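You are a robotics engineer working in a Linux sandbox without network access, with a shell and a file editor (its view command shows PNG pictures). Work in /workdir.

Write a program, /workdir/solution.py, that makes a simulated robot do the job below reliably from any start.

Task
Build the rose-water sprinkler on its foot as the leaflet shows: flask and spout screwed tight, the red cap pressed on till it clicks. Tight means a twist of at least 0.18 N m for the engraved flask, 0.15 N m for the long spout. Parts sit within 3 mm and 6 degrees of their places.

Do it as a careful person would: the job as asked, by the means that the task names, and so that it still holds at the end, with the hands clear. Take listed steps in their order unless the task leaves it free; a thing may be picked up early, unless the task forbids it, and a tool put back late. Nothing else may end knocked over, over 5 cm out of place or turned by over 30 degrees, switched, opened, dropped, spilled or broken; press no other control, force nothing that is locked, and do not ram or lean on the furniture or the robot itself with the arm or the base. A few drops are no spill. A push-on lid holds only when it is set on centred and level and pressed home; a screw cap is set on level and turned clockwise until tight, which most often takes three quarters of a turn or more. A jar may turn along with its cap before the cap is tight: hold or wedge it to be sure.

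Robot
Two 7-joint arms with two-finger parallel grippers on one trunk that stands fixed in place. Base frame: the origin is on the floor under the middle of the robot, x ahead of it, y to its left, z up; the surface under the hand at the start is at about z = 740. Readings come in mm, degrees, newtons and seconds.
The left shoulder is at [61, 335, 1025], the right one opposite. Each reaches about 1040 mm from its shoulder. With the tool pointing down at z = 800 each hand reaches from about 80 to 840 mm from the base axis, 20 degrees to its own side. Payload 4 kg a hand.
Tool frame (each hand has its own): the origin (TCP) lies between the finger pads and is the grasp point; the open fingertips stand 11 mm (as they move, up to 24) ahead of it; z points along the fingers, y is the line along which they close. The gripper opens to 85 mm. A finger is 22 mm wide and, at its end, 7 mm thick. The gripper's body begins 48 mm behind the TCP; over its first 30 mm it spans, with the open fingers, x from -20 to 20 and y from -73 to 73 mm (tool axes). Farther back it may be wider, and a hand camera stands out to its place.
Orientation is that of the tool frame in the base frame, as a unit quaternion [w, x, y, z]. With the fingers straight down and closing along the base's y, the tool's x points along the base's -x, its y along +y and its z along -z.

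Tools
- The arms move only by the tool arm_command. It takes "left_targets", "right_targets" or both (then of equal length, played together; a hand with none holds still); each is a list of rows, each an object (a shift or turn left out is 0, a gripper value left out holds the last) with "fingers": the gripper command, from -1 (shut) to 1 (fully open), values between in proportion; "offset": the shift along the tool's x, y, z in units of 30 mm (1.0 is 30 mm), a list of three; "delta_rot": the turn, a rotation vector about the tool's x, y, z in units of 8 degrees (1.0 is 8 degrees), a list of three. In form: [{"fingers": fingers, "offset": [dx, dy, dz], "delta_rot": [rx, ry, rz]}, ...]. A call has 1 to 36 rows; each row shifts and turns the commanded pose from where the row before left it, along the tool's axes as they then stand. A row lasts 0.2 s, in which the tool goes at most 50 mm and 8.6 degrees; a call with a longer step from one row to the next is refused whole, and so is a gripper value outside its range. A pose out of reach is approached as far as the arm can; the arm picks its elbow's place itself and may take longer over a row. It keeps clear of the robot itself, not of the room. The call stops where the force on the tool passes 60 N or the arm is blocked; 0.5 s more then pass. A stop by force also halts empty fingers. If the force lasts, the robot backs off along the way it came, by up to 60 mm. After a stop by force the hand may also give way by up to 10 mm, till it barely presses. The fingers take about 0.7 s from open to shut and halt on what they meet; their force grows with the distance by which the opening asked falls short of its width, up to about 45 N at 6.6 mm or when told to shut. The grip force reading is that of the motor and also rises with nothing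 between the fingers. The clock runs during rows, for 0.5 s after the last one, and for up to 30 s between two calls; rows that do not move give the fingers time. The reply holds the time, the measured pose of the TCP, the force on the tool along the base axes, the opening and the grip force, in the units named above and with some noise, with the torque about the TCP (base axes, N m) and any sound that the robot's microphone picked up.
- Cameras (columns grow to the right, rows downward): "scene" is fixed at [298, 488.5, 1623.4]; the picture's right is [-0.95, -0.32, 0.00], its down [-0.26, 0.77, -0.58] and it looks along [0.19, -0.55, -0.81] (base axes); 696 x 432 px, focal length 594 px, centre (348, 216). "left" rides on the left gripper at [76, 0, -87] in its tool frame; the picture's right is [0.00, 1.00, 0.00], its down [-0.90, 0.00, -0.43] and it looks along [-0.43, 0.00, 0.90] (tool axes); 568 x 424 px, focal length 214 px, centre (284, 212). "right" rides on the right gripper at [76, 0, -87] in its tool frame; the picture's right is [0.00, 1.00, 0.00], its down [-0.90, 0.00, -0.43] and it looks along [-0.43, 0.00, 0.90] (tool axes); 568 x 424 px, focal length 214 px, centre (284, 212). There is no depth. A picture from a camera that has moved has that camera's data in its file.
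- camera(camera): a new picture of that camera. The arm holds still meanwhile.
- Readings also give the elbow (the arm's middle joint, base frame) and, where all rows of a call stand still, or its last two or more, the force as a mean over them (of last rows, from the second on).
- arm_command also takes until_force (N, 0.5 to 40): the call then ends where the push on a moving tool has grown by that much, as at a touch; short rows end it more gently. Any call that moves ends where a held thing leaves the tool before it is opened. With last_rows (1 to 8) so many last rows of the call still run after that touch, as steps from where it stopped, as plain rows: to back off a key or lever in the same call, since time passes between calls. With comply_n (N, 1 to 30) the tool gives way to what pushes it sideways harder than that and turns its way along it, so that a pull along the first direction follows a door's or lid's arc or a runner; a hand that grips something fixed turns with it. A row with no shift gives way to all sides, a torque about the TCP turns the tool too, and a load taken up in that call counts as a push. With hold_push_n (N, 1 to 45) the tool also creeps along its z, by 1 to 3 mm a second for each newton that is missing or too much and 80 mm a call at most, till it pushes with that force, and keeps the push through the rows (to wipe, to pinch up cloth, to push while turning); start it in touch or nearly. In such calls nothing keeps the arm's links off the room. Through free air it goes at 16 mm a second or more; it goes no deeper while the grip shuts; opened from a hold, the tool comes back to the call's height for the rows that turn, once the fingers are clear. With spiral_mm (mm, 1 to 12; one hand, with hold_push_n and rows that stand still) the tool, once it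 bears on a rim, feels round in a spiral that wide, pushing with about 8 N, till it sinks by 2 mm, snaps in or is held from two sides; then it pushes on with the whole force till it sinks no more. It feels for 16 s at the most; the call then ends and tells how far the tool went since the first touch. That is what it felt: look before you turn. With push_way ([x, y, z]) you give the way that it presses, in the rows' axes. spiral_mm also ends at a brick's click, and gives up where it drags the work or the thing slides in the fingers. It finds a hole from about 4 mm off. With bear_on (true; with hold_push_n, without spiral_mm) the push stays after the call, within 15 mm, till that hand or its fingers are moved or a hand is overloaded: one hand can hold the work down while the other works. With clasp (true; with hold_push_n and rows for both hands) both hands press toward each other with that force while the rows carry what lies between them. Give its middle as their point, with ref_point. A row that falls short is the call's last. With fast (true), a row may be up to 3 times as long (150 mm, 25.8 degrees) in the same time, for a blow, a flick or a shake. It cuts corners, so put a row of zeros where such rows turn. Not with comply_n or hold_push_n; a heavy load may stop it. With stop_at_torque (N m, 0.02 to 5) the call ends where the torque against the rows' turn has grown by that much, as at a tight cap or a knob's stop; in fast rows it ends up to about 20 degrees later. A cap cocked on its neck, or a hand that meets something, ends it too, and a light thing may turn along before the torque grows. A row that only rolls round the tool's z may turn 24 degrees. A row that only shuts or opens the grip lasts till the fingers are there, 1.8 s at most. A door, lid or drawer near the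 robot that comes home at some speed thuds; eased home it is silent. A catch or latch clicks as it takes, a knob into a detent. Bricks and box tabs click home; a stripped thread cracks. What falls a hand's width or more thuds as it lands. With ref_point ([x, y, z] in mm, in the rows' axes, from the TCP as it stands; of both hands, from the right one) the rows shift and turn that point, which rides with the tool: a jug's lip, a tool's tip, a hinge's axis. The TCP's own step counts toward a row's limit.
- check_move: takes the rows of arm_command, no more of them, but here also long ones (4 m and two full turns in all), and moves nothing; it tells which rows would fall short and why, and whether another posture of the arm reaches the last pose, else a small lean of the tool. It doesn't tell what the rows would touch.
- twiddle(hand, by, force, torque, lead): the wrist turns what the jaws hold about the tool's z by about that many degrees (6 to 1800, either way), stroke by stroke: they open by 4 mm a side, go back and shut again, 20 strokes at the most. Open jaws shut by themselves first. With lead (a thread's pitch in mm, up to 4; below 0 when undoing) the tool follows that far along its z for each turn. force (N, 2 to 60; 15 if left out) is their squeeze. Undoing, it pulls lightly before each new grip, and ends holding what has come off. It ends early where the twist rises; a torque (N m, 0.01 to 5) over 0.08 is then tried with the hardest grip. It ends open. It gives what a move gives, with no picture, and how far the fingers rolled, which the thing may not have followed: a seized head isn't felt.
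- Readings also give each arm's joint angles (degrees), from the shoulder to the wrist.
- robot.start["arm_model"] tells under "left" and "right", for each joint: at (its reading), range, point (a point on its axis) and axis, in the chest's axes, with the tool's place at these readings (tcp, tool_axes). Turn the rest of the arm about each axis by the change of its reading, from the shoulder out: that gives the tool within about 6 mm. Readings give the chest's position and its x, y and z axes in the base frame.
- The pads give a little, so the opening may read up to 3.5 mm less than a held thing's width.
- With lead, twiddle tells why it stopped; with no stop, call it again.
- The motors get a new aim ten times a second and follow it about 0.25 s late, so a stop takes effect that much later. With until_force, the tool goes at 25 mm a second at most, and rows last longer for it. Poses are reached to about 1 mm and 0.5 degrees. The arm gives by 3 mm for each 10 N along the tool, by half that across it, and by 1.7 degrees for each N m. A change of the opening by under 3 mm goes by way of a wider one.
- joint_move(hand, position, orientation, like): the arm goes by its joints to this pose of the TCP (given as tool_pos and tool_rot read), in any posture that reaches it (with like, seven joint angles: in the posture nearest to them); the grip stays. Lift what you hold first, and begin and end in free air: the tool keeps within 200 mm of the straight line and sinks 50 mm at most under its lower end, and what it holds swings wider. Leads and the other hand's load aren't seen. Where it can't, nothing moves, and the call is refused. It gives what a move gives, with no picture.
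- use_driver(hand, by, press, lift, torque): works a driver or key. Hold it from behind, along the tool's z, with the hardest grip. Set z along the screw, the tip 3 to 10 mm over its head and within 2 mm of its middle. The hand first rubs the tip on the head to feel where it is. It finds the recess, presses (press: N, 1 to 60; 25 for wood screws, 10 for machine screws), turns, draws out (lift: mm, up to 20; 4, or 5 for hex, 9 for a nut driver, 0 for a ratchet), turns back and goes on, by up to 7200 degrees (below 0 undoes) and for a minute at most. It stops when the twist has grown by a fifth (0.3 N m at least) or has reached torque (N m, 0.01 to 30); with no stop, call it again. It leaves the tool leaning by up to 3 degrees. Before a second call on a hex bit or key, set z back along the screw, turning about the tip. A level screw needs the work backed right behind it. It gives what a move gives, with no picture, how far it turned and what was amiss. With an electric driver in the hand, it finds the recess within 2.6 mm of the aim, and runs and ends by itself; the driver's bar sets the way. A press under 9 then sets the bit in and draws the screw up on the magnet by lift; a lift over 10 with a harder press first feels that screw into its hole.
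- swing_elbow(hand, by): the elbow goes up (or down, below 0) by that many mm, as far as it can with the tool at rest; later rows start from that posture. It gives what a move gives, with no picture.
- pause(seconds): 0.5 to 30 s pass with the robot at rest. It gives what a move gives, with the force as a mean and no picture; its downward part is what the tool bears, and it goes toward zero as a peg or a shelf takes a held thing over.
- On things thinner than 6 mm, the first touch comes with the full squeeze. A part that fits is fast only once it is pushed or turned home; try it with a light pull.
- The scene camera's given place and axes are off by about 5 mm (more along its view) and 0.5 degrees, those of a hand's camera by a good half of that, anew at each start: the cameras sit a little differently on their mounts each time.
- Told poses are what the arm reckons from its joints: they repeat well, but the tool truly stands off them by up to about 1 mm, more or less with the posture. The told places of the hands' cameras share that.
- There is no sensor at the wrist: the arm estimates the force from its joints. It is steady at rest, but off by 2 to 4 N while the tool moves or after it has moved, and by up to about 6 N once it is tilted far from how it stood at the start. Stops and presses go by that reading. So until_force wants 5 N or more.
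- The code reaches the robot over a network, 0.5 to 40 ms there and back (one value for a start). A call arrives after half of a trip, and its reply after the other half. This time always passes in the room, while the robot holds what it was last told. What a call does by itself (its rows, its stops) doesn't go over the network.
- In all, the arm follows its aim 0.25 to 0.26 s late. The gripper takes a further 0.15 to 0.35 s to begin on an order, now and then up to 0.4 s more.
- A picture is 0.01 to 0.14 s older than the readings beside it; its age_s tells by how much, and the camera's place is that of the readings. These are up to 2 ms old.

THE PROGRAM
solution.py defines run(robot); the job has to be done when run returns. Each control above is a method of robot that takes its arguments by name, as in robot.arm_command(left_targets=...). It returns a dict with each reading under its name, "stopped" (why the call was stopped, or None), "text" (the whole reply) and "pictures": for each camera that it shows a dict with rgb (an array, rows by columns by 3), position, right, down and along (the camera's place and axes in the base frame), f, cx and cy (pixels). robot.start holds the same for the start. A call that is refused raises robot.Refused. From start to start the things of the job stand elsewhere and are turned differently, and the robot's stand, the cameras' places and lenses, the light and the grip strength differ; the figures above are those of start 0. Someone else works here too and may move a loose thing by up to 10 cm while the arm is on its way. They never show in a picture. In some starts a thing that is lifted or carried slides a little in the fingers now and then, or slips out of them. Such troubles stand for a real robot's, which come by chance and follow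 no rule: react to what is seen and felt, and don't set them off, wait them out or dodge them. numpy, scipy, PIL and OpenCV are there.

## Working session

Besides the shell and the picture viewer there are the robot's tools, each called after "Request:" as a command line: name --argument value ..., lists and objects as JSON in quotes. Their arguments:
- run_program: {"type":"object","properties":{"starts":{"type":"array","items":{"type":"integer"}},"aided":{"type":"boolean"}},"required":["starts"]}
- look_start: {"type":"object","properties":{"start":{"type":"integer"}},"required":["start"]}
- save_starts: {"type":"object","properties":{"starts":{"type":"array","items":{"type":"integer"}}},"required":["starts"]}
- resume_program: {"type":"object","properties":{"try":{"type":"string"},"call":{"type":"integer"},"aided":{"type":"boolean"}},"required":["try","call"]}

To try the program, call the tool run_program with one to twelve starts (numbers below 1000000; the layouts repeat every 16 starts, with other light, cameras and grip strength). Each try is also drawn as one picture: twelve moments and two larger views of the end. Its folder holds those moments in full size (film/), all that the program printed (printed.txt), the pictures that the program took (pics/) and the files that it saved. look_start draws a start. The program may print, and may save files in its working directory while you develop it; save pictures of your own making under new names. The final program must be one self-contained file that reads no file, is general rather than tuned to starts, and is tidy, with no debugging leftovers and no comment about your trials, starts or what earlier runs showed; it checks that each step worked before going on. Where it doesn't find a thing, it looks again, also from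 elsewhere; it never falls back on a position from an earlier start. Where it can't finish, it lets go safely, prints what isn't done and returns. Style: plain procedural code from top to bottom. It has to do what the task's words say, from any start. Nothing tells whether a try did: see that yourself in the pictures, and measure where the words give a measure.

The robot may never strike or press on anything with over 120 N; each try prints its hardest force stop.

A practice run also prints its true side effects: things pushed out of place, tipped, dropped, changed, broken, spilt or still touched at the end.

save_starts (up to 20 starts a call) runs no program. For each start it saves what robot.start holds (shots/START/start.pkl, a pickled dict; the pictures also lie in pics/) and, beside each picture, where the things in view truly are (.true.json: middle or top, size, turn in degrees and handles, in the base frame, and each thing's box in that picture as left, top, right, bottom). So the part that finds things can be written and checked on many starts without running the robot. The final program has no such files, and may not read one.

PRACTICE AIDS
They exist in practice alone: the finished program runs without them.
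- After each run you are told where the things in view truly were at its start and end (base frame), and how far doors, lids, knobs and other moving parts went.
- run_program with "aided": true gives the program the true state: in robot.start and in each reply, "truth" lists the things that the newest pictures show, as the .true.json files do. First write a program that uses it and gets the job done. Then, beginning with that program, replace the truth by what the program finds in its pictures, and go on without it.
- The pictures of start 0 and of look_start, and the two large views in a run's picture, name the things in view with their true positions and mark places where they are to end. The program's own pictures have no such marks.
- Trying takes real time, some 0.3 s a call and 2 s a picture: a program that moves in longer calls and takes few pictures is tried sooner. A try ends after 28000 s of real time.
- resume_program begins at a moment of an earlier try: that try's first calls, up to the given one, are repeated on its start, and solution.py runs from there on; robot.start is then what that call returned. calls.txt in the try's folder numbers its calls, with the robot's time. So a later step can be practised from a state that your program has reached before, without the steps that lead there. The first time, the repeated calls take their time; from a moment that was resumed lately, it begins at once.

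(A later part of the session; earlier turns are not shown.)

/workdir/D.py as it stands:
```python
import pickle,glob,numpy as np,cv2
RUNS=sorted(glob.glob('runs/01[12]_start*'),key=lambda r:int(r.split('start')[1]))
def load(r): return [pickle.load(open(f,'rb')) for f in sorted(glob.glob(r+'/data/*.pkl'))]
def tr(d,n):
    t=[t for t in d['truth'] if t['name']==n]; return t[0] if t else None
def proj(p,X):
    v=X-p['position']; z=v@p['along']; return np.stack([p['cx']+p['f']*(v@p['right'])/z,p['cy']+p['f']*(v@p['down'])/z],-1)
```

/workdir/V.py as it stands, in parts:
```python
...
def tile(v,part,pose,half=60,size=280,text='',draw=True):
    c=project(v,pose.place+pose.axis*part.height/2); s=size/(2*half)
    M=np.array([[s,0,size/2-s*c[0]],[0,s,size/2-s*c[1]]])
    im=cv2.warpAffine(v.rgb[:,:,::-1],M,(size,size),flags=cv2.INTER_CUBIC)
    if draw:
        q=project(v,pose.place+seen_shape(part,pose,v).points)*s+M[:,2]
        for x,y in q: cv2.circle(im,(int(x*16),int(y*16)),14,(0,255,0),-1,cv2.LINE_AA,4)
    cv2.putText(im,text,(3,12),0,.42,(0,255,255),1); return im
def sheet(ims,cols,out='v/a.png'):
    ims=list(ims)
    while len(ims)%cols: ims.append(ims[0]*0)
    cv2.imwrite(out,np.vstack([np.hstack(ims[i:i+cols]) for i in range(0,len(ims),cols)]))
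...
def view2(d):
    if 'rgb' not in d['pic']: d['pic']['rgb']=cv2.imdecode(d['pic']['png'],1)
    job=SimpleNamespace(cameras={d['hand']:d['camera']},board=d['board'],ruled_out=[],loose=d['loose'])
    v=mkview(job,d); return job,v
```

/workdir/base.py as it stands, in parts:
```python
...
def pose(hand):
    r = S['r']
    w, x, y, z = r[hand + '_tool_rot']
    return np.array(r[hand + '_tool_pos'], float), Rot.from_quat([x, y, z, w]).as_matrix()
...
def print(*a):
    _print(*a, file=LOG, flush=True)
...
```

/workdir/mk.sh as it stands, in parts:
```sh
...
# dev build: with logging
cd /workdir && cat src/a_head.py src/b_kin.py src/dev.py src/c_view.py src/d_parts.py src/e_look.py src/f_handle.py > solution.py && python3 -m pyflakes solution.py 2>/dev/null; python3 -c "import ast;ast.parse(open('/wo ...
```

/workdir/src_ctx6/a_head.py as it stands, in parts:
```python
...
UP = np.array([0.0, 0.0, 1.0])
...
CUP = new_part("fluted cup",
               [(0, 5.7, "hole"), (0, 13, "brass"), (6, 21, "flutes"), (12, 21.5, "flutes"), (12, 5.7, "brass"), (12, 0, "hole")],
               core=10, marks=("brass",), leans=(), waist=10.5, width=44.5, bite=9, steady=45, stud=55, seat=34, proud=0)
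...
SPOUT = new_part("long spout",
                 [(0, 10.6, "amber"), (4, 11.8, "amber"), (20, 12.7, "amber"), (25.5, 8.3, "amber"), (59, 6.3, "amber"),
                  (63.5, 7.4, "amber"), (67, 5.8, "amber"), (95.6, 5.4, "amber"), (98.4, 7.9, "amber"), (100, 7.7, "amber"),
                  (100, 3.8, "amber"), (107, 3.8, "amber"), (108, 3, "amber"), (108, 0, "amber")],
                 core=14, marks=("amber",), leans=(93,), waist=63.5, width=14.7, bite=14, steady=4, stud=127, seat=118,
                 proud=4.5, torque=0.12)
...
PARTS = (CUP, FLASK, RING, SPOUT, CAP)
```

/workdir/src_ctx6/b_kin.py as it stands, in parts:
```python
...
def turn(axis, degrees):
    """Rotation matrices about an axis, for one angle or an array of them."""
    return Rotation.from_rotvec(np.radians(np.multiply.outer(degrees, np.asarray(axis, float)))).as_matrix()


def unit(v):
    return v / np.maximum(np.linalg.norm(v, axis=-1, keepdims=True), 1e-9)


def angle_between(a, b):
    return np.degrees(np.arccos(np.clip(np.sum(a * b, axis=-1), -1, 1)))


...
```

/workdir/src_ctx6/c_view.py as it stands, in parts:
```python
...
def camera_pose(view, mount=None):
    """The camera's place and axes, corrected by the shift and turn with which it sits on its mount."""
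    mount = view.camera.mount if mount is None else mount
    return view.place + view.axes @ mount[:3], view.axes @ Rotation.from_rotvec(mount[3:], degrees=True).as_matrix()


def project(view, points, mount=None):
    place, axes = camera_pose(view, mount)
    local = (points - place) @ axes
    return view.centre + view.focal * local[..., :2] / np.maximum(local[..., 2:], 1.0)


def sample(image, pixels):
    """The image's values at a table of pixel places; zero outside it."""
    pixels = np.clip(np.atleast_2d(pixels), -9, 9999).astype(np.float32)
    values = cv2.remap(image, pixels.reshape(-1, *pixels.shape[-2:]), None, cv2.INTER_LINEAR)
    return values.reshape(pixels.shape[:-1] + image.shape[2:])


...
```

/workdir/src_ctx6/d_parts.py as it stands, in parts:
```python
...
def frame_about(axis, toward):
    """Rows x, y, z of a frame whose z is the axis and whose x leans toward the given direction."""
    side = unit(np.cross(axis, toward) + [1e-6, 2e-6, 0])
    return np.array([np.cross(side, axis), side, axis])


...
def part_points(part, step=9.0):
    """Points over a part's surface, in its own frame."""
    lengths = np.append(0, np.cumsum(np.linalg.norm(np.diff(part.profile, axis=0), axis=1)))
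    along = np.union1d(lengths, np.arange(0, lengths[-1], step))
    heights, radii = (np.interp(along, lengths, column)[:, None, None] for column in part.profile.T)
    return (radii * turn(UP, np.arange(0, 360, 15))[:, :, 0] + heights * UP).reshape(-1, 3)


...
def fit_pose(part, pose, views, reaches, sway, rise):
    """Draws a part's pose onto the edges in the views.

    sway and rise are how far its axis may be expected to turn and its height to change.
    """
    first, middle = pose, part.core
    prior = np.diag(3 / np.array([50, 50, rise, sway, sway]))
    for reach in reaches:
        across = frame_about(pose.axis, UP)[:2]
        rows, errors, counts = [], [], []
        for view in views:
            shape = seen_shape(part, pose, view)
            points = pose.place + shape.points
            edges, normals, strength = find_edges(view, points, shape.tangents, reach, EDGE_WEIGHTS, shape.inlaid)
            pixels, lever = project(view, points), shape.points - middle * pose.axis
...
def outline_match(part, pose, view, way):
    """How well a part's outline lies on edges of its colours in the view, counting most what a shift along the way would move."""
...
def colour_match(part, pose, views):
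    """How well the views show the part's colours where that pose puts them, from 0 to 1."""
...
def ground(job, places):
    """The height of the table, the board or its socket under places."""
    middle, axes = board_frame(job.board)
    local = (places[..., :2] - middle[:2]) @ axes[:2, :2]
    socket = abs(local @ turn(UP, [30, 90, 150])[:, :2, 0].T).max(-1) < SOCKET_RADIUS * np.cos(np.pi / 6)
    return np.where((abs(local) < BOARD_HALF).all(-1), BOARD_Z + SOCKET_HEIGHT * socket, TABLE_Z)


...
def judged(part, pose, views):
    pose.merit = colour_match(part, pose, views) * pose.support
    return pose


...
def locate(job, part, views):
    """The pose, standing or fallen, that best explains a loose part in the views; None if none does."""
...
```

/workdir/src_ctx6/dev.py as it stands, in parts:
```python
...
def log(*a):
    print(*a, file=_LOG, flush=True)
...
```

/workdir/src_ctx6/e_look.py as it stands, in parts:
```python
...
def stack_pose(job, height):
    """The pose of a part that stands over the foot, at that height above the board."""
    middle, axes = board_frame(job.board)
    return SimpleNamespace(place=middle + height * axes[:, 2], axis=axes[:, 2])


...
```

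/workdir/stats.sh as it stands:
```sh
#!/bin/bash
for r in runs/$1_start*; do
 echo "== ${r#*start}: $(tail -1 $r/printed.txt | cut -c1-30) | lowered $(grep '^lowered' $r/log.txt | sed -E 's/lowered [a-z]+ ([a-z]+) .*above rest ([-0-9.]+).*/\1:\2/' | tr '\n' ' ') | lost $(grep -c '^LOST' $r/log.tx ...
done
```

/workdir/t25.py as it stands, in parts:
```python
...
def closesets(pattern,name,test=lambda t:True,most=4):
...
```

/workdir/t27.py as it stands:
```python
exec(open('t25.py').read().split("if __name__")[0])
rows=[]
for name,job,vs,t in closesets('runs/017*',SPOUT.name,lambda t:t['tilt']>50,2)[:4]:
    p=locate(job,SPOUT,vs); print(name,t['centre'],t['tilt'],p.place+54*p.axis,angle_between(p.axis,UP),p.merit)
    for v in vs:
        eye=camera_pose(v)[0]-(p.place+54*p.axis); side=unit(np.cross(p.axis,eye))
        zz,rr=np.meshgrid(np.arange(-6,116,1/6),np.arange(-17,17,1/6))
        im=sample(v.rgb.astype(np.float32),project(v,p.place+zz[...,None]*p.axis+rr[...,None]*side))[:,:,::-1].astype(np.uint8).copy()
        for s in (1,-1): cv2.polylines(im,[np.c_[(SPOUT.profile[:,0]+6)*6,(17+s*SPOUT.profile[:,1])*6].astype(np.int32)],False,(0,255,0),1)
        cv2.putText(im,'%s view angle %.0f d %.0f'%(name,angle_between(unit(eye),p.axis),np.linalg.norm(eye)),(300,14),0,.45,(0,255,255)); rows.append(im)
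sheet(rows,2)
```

```bash
cd /workdir; cat > t29.py <<'E'
import glob,re,numpy as np
np.set_printoptions(precision=1,suppress=True)
def vec(s): return np.array([float(x) for x in s.split()])
for r in sorted(glob.glob('runs/01[67]*')):
    prev=None
    for l in open(r+'/log.txt'):
        if l.startswith('gripped'): prev=None; pitch=l.split('pitch')[1].split()[0]
        m=re.match(r'hold (\w+ \w+) shift (\S+) match (\S+) now \[(.*?)\] \[(.*?)\] true err \[(.*?)\] tilt (\S+) w (\S+)',l)
        if m:
            true=vec(m[4])+vec(m[6])
            if prev is not None and np.linalg.norm(true-prev)>1.8: print(r[5:],m[1],'pitch',pitch,'moved',true-prev,'shift',m[2],'err',vec(m[6]),'tilt',m[7],'w',m[8])
            prev=true
E
python3 t29.py; ./stats.sh 016; ./stats.sh 017 | cut -c1-420
```

```text
016_start59 engraved flask pitch 0 moved [-0.8 -0.2  2.6] shift 2.8 err [ 0.2  0.1 -0.5] tilt 0 w 56.4
016_start59 long spout pitch 0 moved [ 0.4  0.3 12.9] shift 11.6 err [ 0.2 -0.   0.9] tilt 1 w 14.0
016_start63 long spout pitch 0 moved [ 0.1  0.  10.8] shift 0.0 err [ 0.1  0.4 10.5] tilt 0 w 14.0
017_start66 engraved flask pitch 0 moved [-2.7 -0.2 -3.4] shift -5.6 err [-3.2 -1.   1.4] tilt 2 w 56.0
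017_start78 long spout pitch 35 moved [ 1.2  0.7 -1.2] shift 1.2 err [ 1.2  0.7 -6.5] tilt 5 w 14.9
== 48: The sprinkler is built. | lowered cup:-0.0 flask:-0.1 ring:0.0 spout:-0.6 cap:4.3 cap:5.5 cap:-0.9  | lost 0 ref 0 noway 0 miss 0 | turned 1089.0 1093.0  | grip 22.6 | minstack 0.31 0.39 
== 49: Not fitted: fluted cup, engrav | lowered cup:15.2 cup:-4.6  | lost 1 ref 0 noway 0 miss 0 | turned  | grip 32.0 | minstack 0.10 0.10 
== 51: The sprinkler is built. | lowered cup:0.5 flask:-0.2 ring:-1.0 spout:-1.7 cap:-0.1  | lost 0 ref 0 noway 0 miss 0 | turned 1099.0 1074.0  | grip 42.6 | minstack 0.41 0.46 
== 52: The sprinkler is built. | lowered cup:0.4 flask:0.6 ring:0.0 spout:0.4 cap:5.4 cap:5.8 cap:5.4 cap:-0.3  | lost 0 ref 0 noway 0 miss 1 | turned 1083.0 1081.0  | grip 37.6 | minstack 0.40 0.42 
== 53: The sprinkler is built. | lowered cup:-0.3 flask:0.9 ring:-0.2 spout:-1.5 cap:-0.1  | lost 0 ref 0 noway 0 miss 0 | turned 1090.0 1086.0  | grip 32.7 | minstack 0.36 0.37 
== 54: The sprinkler is built. | lowered cup:0.2 flask:0.3 ring:-0.5 spout:0.1 cap:1.1  | lost 0 ref 0 noway 0 miss 1 | turned 1101.0 1093.0  | grip 31.4 | minstack 0.33 0.40 
== 55: Not fitted: engraved flask, bl | lowered cup:-0.4  | lost 2 ref 3 noway 0 miss 0 | turned  | grip 38.9 | minstack 0.00 0.00 
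== 59: Not fitted: red cap | lowered cup:0.1 flask:0.2 ring:0.0 spout:0.2  | lost 2 ref 18 noway 0 miss 1 | turned 1073.0 1097.0  | grip 24.3 | minstack 0.41 0.41 
== 60: The sprinkler is built. | lowered cup:-0.2 flask:0.8 ring:-1.8 spout:-0.5 cap:0.2  | lost 0 ref 0 noway 0 miss 0 | turned 1095.0 1083.0  | grip 19.5 | minstack 0.39 0.43 
== 61: The sprinkler is built. | lowered cup:0.2 flask:0.3 ring:-0.5 spout:-0.2 cap:0.7  | lost 0 ref 0 noway 0 miss 1 | turned 1074.0 1090.0  | grip 37.5 | minstack 0.35 0.35 
== 62: The sprinkler is built. | lowered cup:0.1 flask:-0.1 ring:-0.5 spout:-0.5 cap:0.3  | lost 0 ref 0 noway 0 miss 0 | turned 1073.0 1072.0  | grip 40.8 | minstack 0.35 0.39 
== 63: The sprinkler is built. | lowered cup:1.1 flask:-1.0 ring:-0.2 spout:10.7 spout:11.3 spout:-6.1 cap:-0.1  | lost 0 ref 0 noway 0 miss 1 | turned 1082.0 1085.0  | grip 22.3 | minstack 0.33 0.42 
== 55: Not fitted: engraved flask, bl | lowered cup:0.7  | lost 2 ref 0 noway 0 miss 0 | turned  | grip 38.2 | minstack 0.57 
== 59: The sprinkler is built. | lowered cup:0.5 flask:-0.1 ring:-0.2 spout:-0.6 cap:-0.3  | lost 2 ref 0 noway 0 miss 0 | turned 1099.0 1080.0  | grip 24.4 | minstack 0.40 0.41 
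== 64: The sprinkler is built. | lowered cup:0.7 flask:0.6 ring:0.1 spout:0.1 cap:3.8 cap:5.7 cap:-1.5  | lost 0 ref 0 noway 0 miss 0 | turned 1089.0 1083.0  | grip 33.3 | minstack 0.31 0.31 
== 66: The sprinkler is built. | lowered cup:-1.4 flask:6.7 flask:6.1 flask:6.2 flask:6.2 flask:6.4 flask:6.2 flask:1.8 ring:-0.3 spout:0.7 cap:-0.8  | lost 0 ref 0 noway 0 miss 0 | turned 1075.0 1075.0  | grip 28.6 | minstack 0.39 0.39 
== 67: The sprinkler is built. | lowered cup:-0.5 flask:0.2 ring:-0.6 spout:1.6 cap:-0.3  | lost 2 ref 0 noway 0 miss 0 | turned 400 1086.0 1085.0  | grip 35.0 | minstack 0.15 0.16 
== 69: The sprinkler is built. | lowered cup:0.5 flask:0.1 ring:0.2 spout:-0.8 cap:5.0 cap:5.3 cap:-0.2  | lost 0 ref 0 noway 0 miss 0 | turned 1074.0 400 1083.0  | grip 35.5 | minstack 0.01 0.02 
== 70: Not fitted: fluted cup, engrav | lowered cup:0.4  | lost 0 ref 0 noway 0 miss 1 | turned  | grip 36.5 | minstack 0.11 0.12 
== 72: The sprinkler is built. | lowered cup:-0.2 flask:0.6 ring:-1.1 spout:-0.7 cap:0.3  | lost 0 ref 0 noway 0 miss 0 | turned 1091.0 1073.0  | grip 32.5 | minstack 0.37 0.43 
== 73: Not fitted: long spout, red ca | lowered cup:-0.0 flask:1.2 ring:-0.8  | lost 0 ref 0 noway 0 miss 0 | turned 1092.0  | grip 40.9 | minstack 0.00 0.00 
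== 74: Not fitted: fluted cup, engrav | lowered  | lost 1 ref 0 noway 0 miss 0 | turned  | grip 25.6 | minstack 0.07 0.08 
== 77: Not fitted: engraved flask, bl | lowered cup:0.2  | lost 3 ref 0 noway 0 miss 0 | turned  | grip 23.8 | minstack 0.00 0.00 
== 78: The sprinkler is built. | lowered cup:0.8 flask:0.4 ring:0.1 spout:3.0 spout:2.8 spout:2.8 spout:2.8 spout:2.9 spout:2.9 spout:3.1 spout:2.7 spout:2.6 spout:2.9 spout:3.0 spout:2.6 spout:-0.7 cap:-0.3  | lost 2 ref 0 noway 0 miss 0 | turned 1076.0 1090.0  | grip 44.3 | minstack 0.00 0.00 
```

```bash
cd /workdir; for r in runs/01[67]*; do echo "$r $(grep -A400 '===== red cap' $r/log.txt | grep -E '^hold|stud|^lowered' | sed -E 's/hold red cap shift/s/; s/match.*true err/err/; s/tilt.*//; s/lowered red cap/L/; s/above rest ([-0-9.]+).*/\1/' | head -5| tr '\n' '|')"; done | cut -c6-260
cat > t30.py <<'E'
# false positives: every part sought in every close pair
exec(open('V.py').read())
log=lambda *a:None
import sys
out=open('fp%s.txt'%sys.argv[1],'w')
runs=sorted(glob.glob('runs/01[67]*'))[int(sys.argv[1])::2]
for r in runs:
    pics=[];seen=set()
    for l in open(r+'/log.txt'):
        if l.startswith('pic'): pics.append(int(l.split()[1]))
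        if l.startswith('close') and l.split()[3]=='2':
            ds=[pickle.load(open(r+'/data/%03d.pkl'%n,'rb')) for n in pics[-2:]]
            key=tuple((ds[0]['pose'][0]/25).round())
            if key in seen or len(seen)>7: continue
            seen.add(key)
            jv=[view2(d) for d in ds]; job,vs=jv[1][0],[v for _,v in jv]
            for part in PARTS:
                p=locate(job,part,vs); t=tr(ds[-1],part.name) or tr(ds[0],part.name)
                if p:
                    mid=p.place+p.axis*part.height/2
                    near=min(ds[-1]['truth'],key=lambda t:np.linalg.norm(mid-t['centre']))
                    print(r[5:],pics[-1],part.name.split()[1],'merit %.2f'%p.merit,'err %.0f'%(np.linalg.norm(mid-t['centre']) if t else 999),'tilt %.0f'%angle_between(p.axis,UP),'dist %.0f'%min(np.linalg.norm(v.place-mid) for v in vs),'col %.2f'%colour_match(part,p,vs[-1:]),'near',near['name'],'%.0f'%np.linalg.norm(mid-near['centre']),file=out,flush=True)
E
(OMP_NUM_THREADS=1 nohup python3 t30.py 0 > /dev/null 2>fp0.err &) ; sleep 1
```

```text
016_start48 s -0.8 err [ 1.6 -0.1 -0.7] |s 0.0 err [ 1.  -0.2 -1.3] |   stud [ 0.6 -0.1  0. ] 0.52|L [0. 0.] 4.3|s 0.0 err [ 0.7 -0.1 -1.2] |
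016_start49 
016_start51 s -0.4 err [ 1.5 -0.1 -1.6] |s -0.8 err [ 1.  -0.3 -0.8] |   stud [1.5 0.5 0. ] 0.58|L [0. 0.] -0.1|
016_start52 s 0.4 err [0.9 0.1 0.4] |s -0.4 err [ 0.6 -0.5 -0.5] |s -0.4 err [ 0.1 -0.4 -0.2] |   stud [ 1.1 -1.1  0. ] 0.48|L [0. 0.] 5.4|
016_start53 s 0.0 err [-0.5 -0.  -0.7] |s -0.4 err [-0.1  0.2 -0. ] |   stud [0.5 0.4 0. ] 0.60|L [0. 0.] -0.1|
016_start54 s 0.0 err [-0.3 -0.1 -0.1] |s -1.2 err [-0.8  0.2  1.2] |   stud [ 0.6  0.  -0. ] 0.63|L [0. 0.] 1.1|
016_start55 
016_start59 s -1.6 err [ 1.7 -0.5 -2. ] |s -1.6 err [ 1.3 -1.5 -0.4] |s 0.4 err [ 0.2  1.  -1.1] |s 0.0 err [ 0.3  1.1 -1. ] |s 0.0 err [ 0.9  1.  -0.6] |
016_start60 s 0.8 err [ 0.1  0.  -0.7] |s -0.8 err [ 0.   0.  -0.4] |   stud [ 1.2  0.6 -0. ] 0.47|L [0. 0.] 0.2|
016_start61 s 0.8 err [-1.  -0.4 -0.1] |s -0.8 err [-1.1  0.2  0.8] |   stud [ 0.7 -0.4  0. ] 0.49|L [0. 0.] 0.7|
016_start62 s 0.4 err [-1.9  0.4 -0.3] |s -0.8 err [-1.2  0.2  0.6] |   stud [ 0.5 -0.5  0. ] 0.54|L [0. 0.] 0.3|
016_start63 s -0.4 err [-0.1  0.5 -0.5] |s -0.4 err [-0.1  0.3  0.1] |   stud [ 0.3 -0.1  0. ] 0.44|L [0. 0.] -0.1|
017_start55 
017_start59 s -2.8 err [ 2.4 -0.5 -2.8] |s -0.0 err [ 2.4 -0.5 -2.8] |s -3.2 err [ 2.9 -0.8 -3.2] |s 0.4 err [ 2.9 -1.2 -3.2] |s 0.4 err [ 1.  -0.3 -1.6] |
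017_start64 s -0.4 err [ 1.1  0.  -1.9] |s -0.2 err [ 1.1  0.2 -1.9] |s -0.4 err [ 1.1  0.5 -0.7] |   stud [ 0.6 -0.6  0. ] 0.62|L [0. 0.] 3.8|
017_start66 s 0.4 err [-1.6 -0.3  0.6] |s 0.4 err [-1.6 -0.7  0.6] |s -0.8 err [-0.5 -0.2 -1. ] |s 0.4 err [-0.5 -0.6 -1. ] |s 0.0 err [-0.4 -0.4 -0.6] |
017_start67 s 0.0 err [ 1.  -0.3 -0.9] |s -0.2 err [ 1.  -0.1 -0.9] |s -0.4 err [ 0.6  0.9 -0.2] |   stud [ 0.4  0.6 -0. ] 0.63|L [0. 0.] -0.3|
017_start69 s 0.4 err [ 0.1  0.2 -0.8] |s -0.2 err [ 0.1  0.4 -0.8] |s -0.4 err [-0.4  0.6 -0.2] |   stud [0.8 0.6 0. ] 0.54|L [0. 0.] 5.0|
017_start70 
017_start72 s -0.4 err [-1.7 -0.4 -0.4] |s 0.6 err [-1.7 -1.  -0.4] |s -0.8 err [-1.1 -1.2  0.2] |   stud [ 0.3 -0.2 -0. ] 0.67|L [0. 0.] 0.3|
017_start73 
017_start74 
017_start77 
017_start78 s 0.8 err [-0.7 -0.3 -0.2] |s -0.8 err [-0.7  0.5 -0.2] |s 0.0 err [-0.8  0.4 -0.7] |   stud [ 0.3 -0.   0. ] 0.55|L [0. 0.] -0.3|
```

```bash
cd /workdir; export OMP_NUM_THREADS=1; time python3 t27.py; cat shots/0/*.true.json 2>/dev/null | python3 -c "
import sys,re
s=sys.stdin.read(); i=s.find('long spout'); print(s[i-20:i+400])"
```

```text
73:35 [571.0, -184.0, 763.0] 94 [ 569.08 -184.98  761.64] 96.29826077573527 0.2912974809188654
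73:37 [571.0, -184.0, 763.0] 94 [ 569.28 -185.09  762.26] 94.92491350280912 0.2782089870222521
78:67 [541.0, 80.0, 767.0] 99 [538.47  77.99 760.88] 96.03507213478807 0.344116473941174
78:69 [541.0, 80.0, 767.0] 99 [548.72  85.88 755.83] 103.99739712761279 0.2381011237845378

real	0m9.994s
user	0m9.308s
sys	0m0.274s
```

View /workdir/v/a.png

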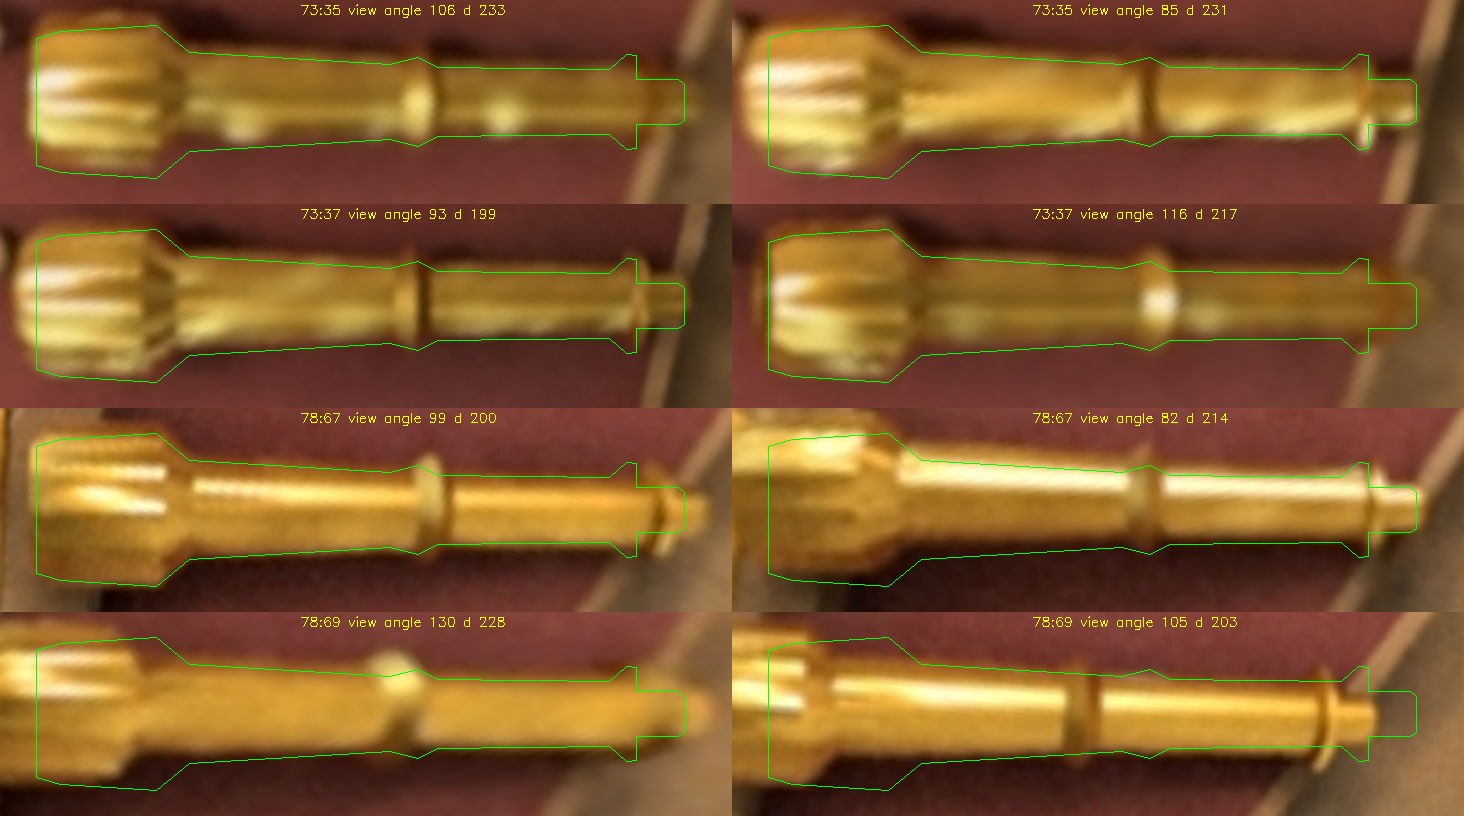

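```bash
cd /workdir; export OMP_NUM_THREADS=1
python3 - <<'E'
s=open('src/d_parts.py').read()
s=s.replace('''    sway and rise are how far its axis may be expected to turn and its height to change.
''','''    sway and rise are how far its axis may be expected to turn (or to swing and to tip) and its height to change.
''').replace("np.array([50, 50, rise, sway, sway])","np.array([50, 50, rise, *np.broadcast_to(sway, 2)])")
open('src/d_parts.py','w').write(s)
E
cat > t31.py <<'E'
exec(open('t25.py').read().split("if __name__")[0])
import time
def laid(job, part, pose):
    middle = pose.place + part.height / 2 * pose.axis
    frames = turn(unit(np.cross(UP, pose.axis)), np.arange(70, 121))
    points = (part_points(part, 3.0) - part.height / 2 * UP) @ frames.transpose(0, 2, 1)
    heights = (ground(job, middle + points) - points[..., 2]).max(1)
    axis = frames[heights.argmin(), :, 2]
    return SimpleNamespace(place=np.append(middle[:2], heights.min()) - part.height / 2 * axis, axis=axis)
ims=[]
for name,job,vs,t in closesets('runs/017*',SPOUT.name,lambda t:t['tilt']>50,3):
    p=locate(job,SPOUT,vs); c=np.array(t['centre'])
    d=lambda p:'%s t%.0f m%.2f'%((p.place+54*p.axis-c).round(1),angle_between(p.axis,UP)-t['tilt'],p.merit)
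    t0=time.time()
    q=fit_pose(SPOUT,laid(job,SPOUT,p),vs,(5,3,2),(15,.5),.5)
    sh=np.arange(-18,18.1,1.)
    ps=[laid(job,SPOUT,SimpleNamespace(place=q.place+s*q.axis,axis=q.axis)) for s in sh]
    m=np.array([sum(outline_match(SPOUT,x,v,q.axis) for v in vs)*colour_match(SPOUT,x,vs) for x in ps])
    q=judged(SPOUT,fit_pose(SPOUT,ps[m.argmax()],vs,(2,2,2),(15,.5),.5),vs)
    print(name,'now',d(p),'| new',d(q),'%.1fs'%(time.time()-t0),(m*100).astype(int))
    ims+=[tile(v,SPOUT,q,75,300,name) for v in vs]
sheet(ims[:20],5)
E
python3 t31.py
```

```text
73:35 now [-1.9 -1.  -1.4] t2 m0.29 | new [-2.1 -0.7 -0.1] t-1 m0.26 0.8s [12 12 13 14 15 16 17 19 21 21 20 23 24 28 35 37 40 44 51 41 28 21 23 24 20 24 17 13 11  9  8  9 11 11 12 12 11]
73:37 now [-1.7 -1.1 -0.7] t1 m0.28 | new [-1.9 -0.1 -0.1] t-1 m0.28 0.8s [15 16 16 17 19 19 19 18 22 27 21 21 21 25 30 41 44 51 59 44 46 44 40 32 21 15 16 18 17 16 15 14 13 12 14 13 10]
73:39 now [-1.4 -0.1 -0.2] t-1 m0.32 | new [-1.6  0.1 -0.1] t-1 m0.31 0.7s [15 20 18 18 18 19 23 23 22 28 24 30 27 24 32 41 45 51 70 61 42 43 43 36 25 19 16 16 16 14 14 14 12 11 11  8  7]
78:67 now [-2.5 -2.  -6.1] t-3 m0.34 | new [-2.4 -1.1 -0.2] t0 m0.32 0.8s [22 19 18 15 15 16 22 23 25 23 25 28 31 32 31 40 37 46 69 61 42 25 23 20 18 17 14 13 12  9  8  9  8  9  8  9  8]
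78:69 now [  7.7   5.9 -11.2] t5 m0.24 | new [-2.  -1.9 -0.2] t0 m0.24 0.7s [33 35 45 50 57 51 41 44 34 32 27 18 14 16 17 15 13 14 16 14 13 14 14 12 14 14 11 10  9 12 12  9  8  7  7  6  5]
78:71 now [ 3.   3.8 -9.6] t3 m0.29 | new [-2.5 -0.6 -0.2] t0 m0.37 0.7s [28 29 29 30 35 41 37 42 35 36 40 50 53 85 80 57 43 35 29 21 19 14 14 15 17 15 13 13 12 11 11 10 10 12  8  6  7]
```

```bash
cd /workdir; export OMP_NUM_THREADS=1
cat > t32.py <<'E'
exec(open('t31.py').read().split("ims=[]")[0])
rows=[];acc=[]
for name,job,vs,t in closesets('runs/017*',SPOUT.name,lambda t:t['tilt']>50,3):
    p=locate(job,SPOUT,vs); c=np.array(t['centre'])
    q=fit_pose(SPOUT,laid(job,SPOUT,p),vs,(5,3,2),(15,.5),.5)
    q=fit_pose(SPOUT,SimpleNamespace(place=c-54*q.axis,axis=q.axis),vs,(3,2),(15,.1),.1)
    q.place=q.place+q.axis*((c-q.place)@q.axis-54)
    print(name,t,q.axis,q.place+54*q.axis-c)
    for v in vs:
        eye=camera_pose(v)[0]-(q.place+54*q.axis); side=unit(np.cross(q.axis,eye))
        if abs(angle_between(unit(eye),q.axis)-90)>17: continue
        zz,rr=np.meshgrid(np.arange(-6,116,1/6),np.arange(-17,17,1/6))
        im=sample(v.rgb.astype(np.float32),project(v,q.place+zz[...,None]*q.axis+rr[...,None]*side))[:,:,::-1].astype(np.uint8).copy()
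        for s in (1,-1): cv2.polylines(im,[np.c_[(SPOUT.profile[:,0]+6)*6,(17+s*SPOUT.profile[:,1])*6].astype(np.int32)],False,(0,255,0),1)
        cv2.putText(im,'%s view angle %.0f d %.0f'%(name,angle_between(unit(eye),q.axis),np.linalg.norm(eye)),(300,14),0,.45,(0,255,255)); rows.append(im)
sheet(rows,2)
E
python3 t32.py
```

```text
73:35 {'name': 'long spout', 'centre': [571.0, -184.0, 763.0], 'size': [26.0, 26.0, 108.0], 'yaw': 23.0, 'tilt': 94, 'foot_top_z': [743.0, 782.0]} [ 0.22 -0.97 -0.05] [-1.   -0.23  0.02]
73:37 {'name': 'long spout', 'centre': [571.0, -184.0, 763.0], 'size': [26.0, 26.0, 108.0], 'yaw': 23.0, 'tilt': 94, 'foot_top_z': [743.0, 782.0]} [ 0.21 -0.98 -0.05] [-0.65 -0.14 -0.02]
73:39 {'name': 'long spout', 'centre': [571.0, -184.0, 763.0], 'size': [26.0, 26.0, 108.0], 'yaw': 23.0, 'tilt': 94, 'foot_top_z': [743.0, 782.0]} [ 0.22 -0.98 -0.05] [-0.7  -0.15 -0.03]
78:67 {'name': 'long spout', 'centre': [541.0, 80.0, 767.0], 'size': [26.0, 26.0, 108.0], 'yaw': -55.0, 'tilt': 99, 'foot_top_z': [743.0, 791.0]} [ 0.82  0.55 -0.16] [-0.26  0.29 -0.32]
78:69 {'name': 'long spout', 'centre': [541.0, 80.0, 767.0], 'size': [26.0, 26.0, 108.0], 'yaw': -55.0, 'tilt': 99, 'foot_top_z': [743.0, 791.0]} [ 0.8   0.59 -0.07] [ 0.32 -0.43 -0.03]
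78:71 {'name': 'long spout', 'centre': [541.0, 80.0, 767.0], 'size': [26.0, 26.0, 108.0], 'yaw': -55.0, 'tilt': 99, 'foot_top_z': [743.0, 791.0]} [ 0.82  0.56 -0.14] [-0.33  0.44 -0.2 ]
```

View /workdir/v/a.png

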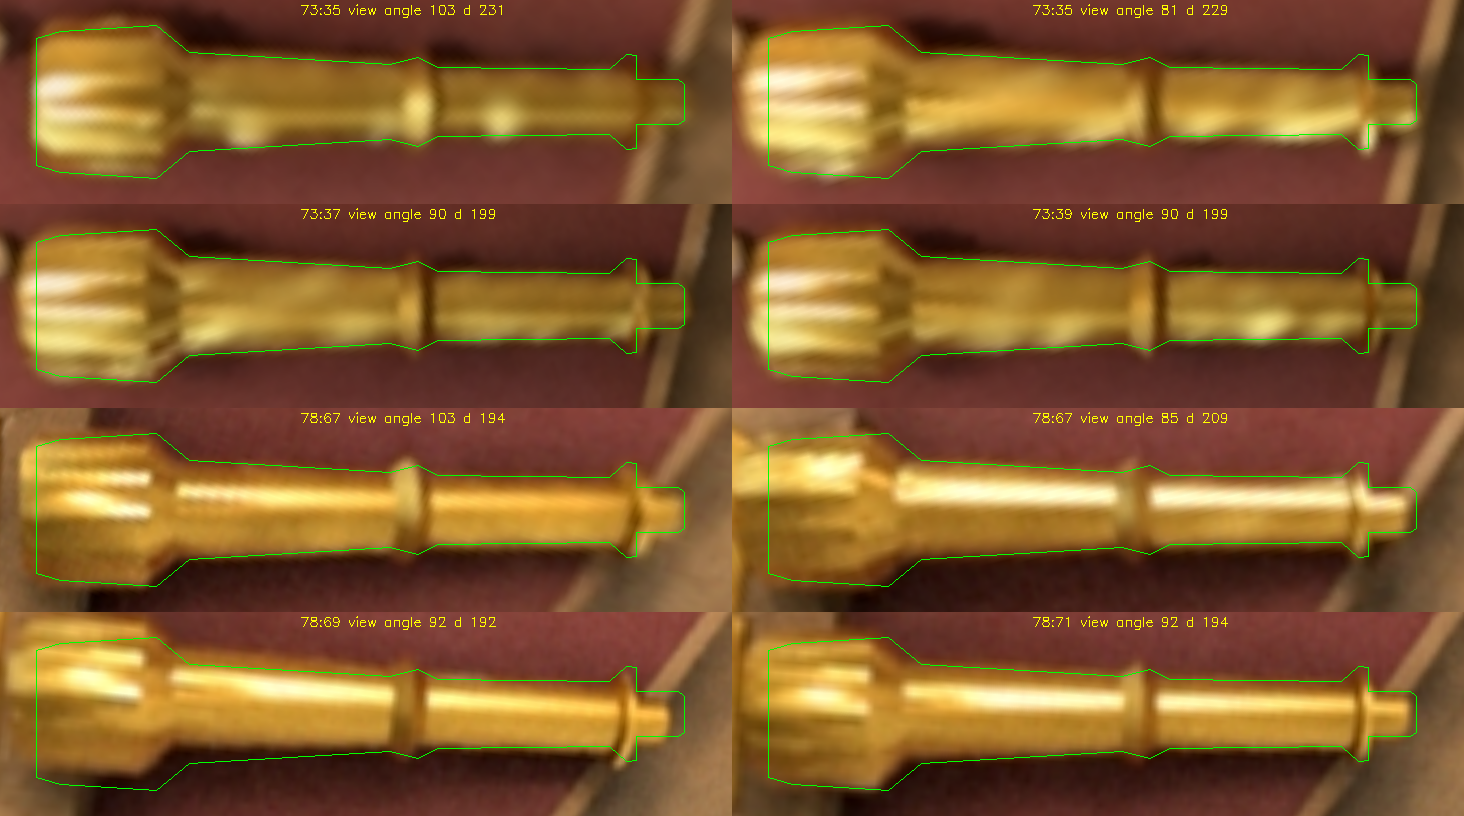

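```bash
cd /workdir; export OMP_NUM_THREADS=1
cat > t33.py <<'E'
exec(open('t25.py').read().split("if __name__")[0])
def ribs(pose,views,radii=(10,12,14,16),lo=13,hi=20):
    around = turn(pose.axis, np.arange(0, 360, 3.75)) @ frame_about(pose.axis, UP)[0]
    points = pose.place + (CUP.height - 1) * pose.axis + np.array(radii)[:, None, None] * around
    return np.array([np.linalg.norm(np.fft.rfft(sample(v.tones[..., 2], project(v, points)))[:, lo:hi],axis=1).mean() / len(around) for v in views])*1000
for name,job,vs,t in closesets('runs/01[67]*',CUP.name,lambda t:t['tilt']>170,3)+closesets('runs/01[67]*',CUP.name,lambda t:t['tilt']<40,1):
    p=locate(job,CUP,vs); c=np.array(t['centre'])
    if p is None: print(name,None); continue
    f=judged(CUP,fit_pose(CUP,SimpleNamespace(place=p.place+12*p.axis,axis=-p.axis),vs,(5,3,2,2),0.5,.5),vs)
    print(name,t['tilt'],'up %.2f'%p.merit,(p.place+6*p.axis-c).round(1),'flip %.2f'%f.merit,(f.place+6*f.axis-c).round(1),ribs(p,vs).round(),ribs(p,vs,(12,14,16)).round())
for r in sorted(glob.glob('runs/01[67]*')):
    pics=[]
    for l in open(r+'/log.txt'):
        if l.startswith('pic'): pics.append(int(l.split()[1]))
        if l.startswith('on stack fluted'):
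            d=pickle.load(open(r+'/data/%03d.pkl'%pics[-1],'rb')); job,v=view2(d); t=tr(d,CUP.name)
            p=fit_pose(CUP,stack_pose(job,34),[v],(6,4,2,2),2,1)
            print('stack',r[-2:],t and (t['centre'],t['tilt']),ribs(p,[v]).round(),ribs(p,[v],(12,14,16)).round(),end=' | '); break
E
python3 t33.py
```

```text
49:25 180 up 0.44 [1.1 0.3 0. ] flip 0.26 [ 1.2  0.3 -0. ] [36. 40.] [42. 47.]
70:23 180 up 0.37 [1.  2.4 0. ] flip 0.28 [1.6 0.6 0. ] [44. 49.] [49. 54.]
70:25 180 up 0.37 [1.2 2.6 0. ] flip 0.26 [1.9 0.7 0. ] [48. 50.] [52. 55.]
70:27 180 up 0.34 [1.3 2.8 0. ] flip 0.22 [1.9 1.5 0. ] [50. 51.] [57. 57.]
48:16 0 up 0.90 [ 0.2 -0.5  0. ] flip 0.27 [ 0.2  0.2 -0. ] [1. 4.] [1. 4.]
49:16 0 up 0.80 [1.6 0.3 0. ] flip 0.30 [1.7 0.4 0. ] [3. 1.] [4. 2.]
51:16 0 up 0.84 [-0.2  0.3  0. ] flip 0.26 [-0.5  0.4 -0. ] [0. 1.] [0. 1.]
52:16 0 up 0.85 [1.6 0.1 0. ] flip 0.23 [1.4 0.4 0. ] [1. 2.] [1. 2.]
52:18 0 up 0.79 [1.2 0.1 0. ] flip 0.19 [ 2.  -1.5  0. ] [2. 3.] [3. 3.]
53:16 0 up 0.66 [-1.8 -0.6  0. ] flip 0.19 [-1.7 -0.5  0. ] [2. 1.] [2. 1.]
54:16 0 up 0.68 [-1.3  0.9  0. ] flip 0.27 [-1.4  1.1 -0. ] [2. 1.] [3. 1.]
54:18 0 up 0.82 [-0.9 -0.3  0. ] flip 0.18 [-0.7  0.   0. ] [2. 2.] [2. 2.]
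55:16 0 up 0.87 [0.5 0.1 0. ] flip 0.29 [0.5 0.5 0. ] [2. 1.] [2. 1.]
59:16 0 up 0.93 [ 0.3 -0.1  0. ] flip 0.26 [0.4 0.3 0. ] [1. 3.] [1. 3.]
60:16 20 up 0.71 [-0.2 -0.2  0.1] flip 0.23 [ 1.3 -0.1  0.1] [1. 2.] [1. 2.]
60:19 0 up 0.91 [ 1.  -0.9  0. ] flip 0.29 [ 1.  -1.4  0. ] [2. 2.] [2. 2.]
61:16 0 up 0.86 [0.4 0.2 0. ] flip 0.24 [-0.2  0.  -0. ] [0. 2.] [0. 2.]
61:18 0 up 0.76 [-0.   0.6  0. ] flip 0.19 [ 2.6 -2.9  0. ] [2. 2.] [3. 2.]
62:16 0 up 0.79 [1.5 0.1 0. ] flip 0.23 [1.5 0.6 0. ] [3. 1.] [3. 1.]
63:16 0 up 0.83 [-0.4  1.3  0. ] flip 0.25 [-0.4  1.6 -0. ] [2. 1.] [2. 1.]
55:16 0 up 0.89 [ 0.5 -0.   0. ] flip 0.28 [0.6 0.5 0. ] [2. 1.] [2. 1.]
59:16 0 up 0.89 [ 0.3 -0.   0. ] flip 0.24 [ 0.1  0.3 -0. ] [1. 3.] [1. 3.]
64:16 0 up 0.86 [0.3 0.5 0. ] flip 0.21 [0.  0.5 0. ] [0. 1.] [0. 1.]
64:19 0 up 0.90 [ 0.7 -0.1  0. ] flip 0.26 [ 0.4  0.  -0. ] [1. 1.] [1. 1.]
66:16 0 up 0.74 [-1.5 -0.9  0. ] flip 0.24 [-1.5 -0.7 -0. ] [3. 1.] [3. 1.]
67:16 0 up 0.81 [-0.4 -0.6  0. ] flip 0.27 [-1.1 -0.5 -0. ] [1. 2.] [1. 2.]
67:25 30 up 0.77 [-0.9  0.9 -0.2] flip 0.21 [-0.2  0.2 -0.2] [2. 2.] [2. 3.]
67:28 0 up 0.84 [-0.7 -0.5  0. ] flip 0.24 [-0.9 -0.1 -0. ] [1. 3.] [1. 3.]
69:16 0 up 0.75 [-0.7 -0.5  0. ] flip 0.20 [-0.8 -0.4 -0. ] [1. 1.] [1. 1.]
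70:16 0 up 0.78 [-1.7  0.9  0. ] flip 0.26 [-1.7  1.6 -0. ] [2. 1.] [2. 1.]
70:18 0 up 0.87 [-1.1  0.5  0. ] flip 0.18 [ 0.4 -0.5 -0. ] [3. 2.] [3. 2.]
72:16 0 up 0.74 [-1.4  1.3  0. ] flip 0.25 [-1.6  2.2 -0. ] [4. 2.] [4. 2.]
73:16 0 up 0.77 [ 0.7 -1.4  0. ] flip 0.25 [ 0.2 -0.7 -0. ] [4. 2.] [5. 2.]
74:16 0 up 0.89 [-1.4 -0.4  0. ] flip 0.24 [-1. -0.  0.] [3. 2.] [3. 3.]
77:16 0 up 0.76 [-0.9 -0.3  0. ] flip 0.21 [-1. -0. -0.] [1. 2.] [1. 2.]
78:16 0 up 0.78 [-1.2 -0.2  0. ] flip 0.25 [-1.6  0.2 -0. ] [4. 2.] [4. 2.]
stack 48 ([514.0, -20.0, 792.0], 0) [5.] [5.] | stack 49 ([371.0, 151.0, 758.0], 180) [24.] [23.] | stack 51 ([464.0, 31.0, 792.0], 0) [3.] [3.] | stack 52 ([415.0, -70.0, 792.0], 0) [3.] [3.] | stack 53 ([464.0, 80.0, 792.0], 0) [4.] [4.] | stack 54 ([564.0, -69.0, 792.0], 0) [3.] [3.] | stack 55 ([515.0, -70.0, 792.0], 0) [2.] [2.] | stack 59 ([466.0, -70.0, 792.0], 0) [3.] [3.] | stack 60 ([564.0, -70.0, 792.0], 0) [3.] [3.] | stack 61 ([465.0, -70.0, 792.0], 0) [2.] [2.] | stack 62 ([465.0, 30.0, 792.0], 0) [4.] [4.] | stack 63 ([566.0, 30.0, 792.0], 0) [4.] [6.] | stack 55 ([516.0, -70.0, 792.0], 0) [2.] [2.] | stack 59 ([465.0, -70.0, 792.0], 0) [3.] [3.] | stack 64 ([516.0, -20.0, 792.0], 0) [2.] [2.] | stack 66 ([515.0, 29.0, 792.0], 0) [7.] [7.] | stack 67 ([508.0, -3.0, 764.0], 30) [21.] [22.] | stack 69 ([464.0, 81.0, 792.0], 0) [3.] [3.] | stack 70 ([496.0, -280.0, 758.0], 180) [14.] [16.] | stack 72 ([465.0, -69.0, 792.0], 0) [11.] [13.] | stack 73 ([515.0, 29.0, 792.0], 0) [11.] [11.] | stack 74 ([563.0, 123.0, 763.0], 165) [31.] [29.] | stack 77 ([465.0, -70.0, 792.0], 0) [2.] [2.] | stack 78 ([466.0, 31.0, 792.0], 0) [5.] [6.] | 
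```

```bash
cd /workdir; export OMP_NUM_THREADS=1; (nohup python3 t30.py 1 > /dev/null 2>fp1.err &); sleep 420; wc -l fp0.txt fp1.txt; cat fp0.err fp1.err; cat fp?.txt | awk '$7>12 && $11<260' | sort -k5 -r | head -50
```

```text
  263 fp0.txt
  254 fp1.txt
  517 total
017_start64 42 flask merit 0.53 err 53 tilt 0 dist 195 col 0.00 near fluted cup 39
017_start67 45 flask merit 0.47 err 64 tilt 0 dist 236 col 0.00 near fluted cup 45
017_start78 26 cup merit 0.46 err 35 tilt 0 dist 230 col 0.92 near sprinkler foot 27
016_start51 38 flask merit 0.45 err 379 tilt 0 dist 245 col 0.77 near tumbler 14
016_start61 42 flask merit 0.43 err 54 tilt 0 dist 217 col 0.16 near fluted cup 42
016_start52 36 flask merit 0.42 err 53 tilt 0 dist 231 col 0.35 near fluted cup 42
017_start74 27 cap merit 0.41 err 19 tilt 0 dist 256 col 0.00 near red cap 19
016_start48 32 flask merit 0.40 err 51 tilt 0 dist 231 col 0.77 near fluted cup 37
016_start60 30 flask merit 0.40 err 366 tilt 0 dist 255 col 0.60 near tumbler 13
017_start59 30 flask merit 0.39 err 66 tilt 89 dist 218 col 0.72 near fluted cup 47
016_start54 36 flask merit 0.39 err 388 tilt 0 dist 252 col 0.50 near tumbler 13
016_start59 29 flask merit 0.38 err 67 tilt 0 dist 219 col 0.68 near fluted cup 50
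017_start59 35 flask merit 0.38 err 53 tilt 0 dist 232 col 0.82 near fluted cup 41
017_start70 25 flask merit 0.37 err 423 tilt 0 dist 253 col 0.56 near tumbler 12
016_start54 42 ring merit 0.37 err 133 tilt 79 dist 246 col 0.90 near red work board 82
017_start64 35 flask merit 0.36 err 52 tilt 0 dist 230 col 0.78 near fluted cup 40
016_start59 42 flask merit 0.36 err 389 tilt 91 dist 253 col 0.00 near tumbler 62
017_start69 38 flask merit 0.36 err 365 tilt 0 dist 259 col 0.40 near tumbler 13
016_start60 41 flask merit 0.35 err 87 tilt 0 dist 220 col 0.00 near fluted cup 73
017_start69 48 flask merit 0.35 err 447 tilt 93 dist 235 col 0.00 near tumbler 32
016_start63 27 flask merit 0.35 err 410 tilt 118 dist 224 col 0.55 near tumbler 36
017_start66 51 flask merit 0.35 err 387 tilt 0 dist 252 col 0.54 near tumbler 13
017_start77 35 cap merit 0.35 err 17 tilt 0 dist 258 col 0.00 near red cap 17
016_start59 36 flask merit 0.34 err 72 tilt 0 dist 241 col 0.87 near fluted cup 56
016_start53 44 flask merit 0.34 err 422 tilt 93 dist 225 col 0.75 near tumbler 31
017_start59 42 flask merit 0.34 err 389 tilt 90 dist 252 col 0.00 near tumbler 62
017_start66 44 flask merit 0.32 err 65 tilt 116 dist 235 col 0.70 near sprinkler foot 40
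016_start62 32 flask merit 0.32 err 52 tilt 0 dist 230 col 0.62 near fluted cup 40
016_start51 32 flask merit 0.32 err 51 tilt 0 dist 230 col 0.89 near fluted cup 38
016_start54 31 flask merit 0.31 err 80 tilt 0 dist 215 col 0.24 near fluted cup 64
017_start55 30 spout merit 0.31 err 68 tilt 0 dist 192 col 0.64 near long spout 68
016_start62 38 flask merit 0.31 err 52 tilt 0 dist 228 col 0.82 near fluted cup 40
017_start69 46 flask merit 0.31 err 447 tilt 94 dist 235 col 0.68 near tumbler 32
017_start72 48 spout merit 0.30 err 208 tilt 90 dist 255 col 0.90 near sprinkler foot 137
016_start61 36 flask merit 0.29 err 388 tilt 0 dist 251 col 0.47 near tumbler 12
016_start49 25 flask merit 0.29 err 21 tilt 0 dist 245 col 0.00 near engraved flask 21
017_start73 32 flask merit 0.27 err 57 tilt 0 dist 227 col 0.00 near fluted cup 46
017_start70 23 flask merit 0.26 err 423 tilt 0 dist 259 col 0.53 near tumbler 12
017_start73 39 flask merit 0.26 err 388 tilt 0 dist 237 col 0.00 near tumbler 12
017_start74 16 flask merit 0.26 err 26 tilt 113 dist 238 col 0.00 near engraved flask 26
017_start74 16 spout merit 0.24 err 162 tilt 92 dist 250 col 0.00 near sprinkler foot 5
016_start52 31 flask merit 0.23 err 55 tilt 0 dist 183 col 0.72 near fluted cup 44
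017_start69 16 spout merit 0.23 err 162 tilt 95 dist 236 col 0.00 near sprinkler foot 6
016_start48 38 flask merit 0.22 err 53 tilt 0 dist 194 col 0.02 near fluted cup 42
016_start53 16 spout merit 0.22 err 160 tilt 95 dist 237 col 0.00 near sprinkler foot 7
017_start67 55 flask merit 0.21 err 369 tilt 0 dist 238 col 0.49 near tumbler 12
016_start63 29 flask merit 0.20 err 414 tilt 113 dist 221 col 0.41 near tumbler 41
017_start69 27 spout merit 0.20 err 167 tilt 87 dist 255 col 0.80 near sprinkler foot 14
```

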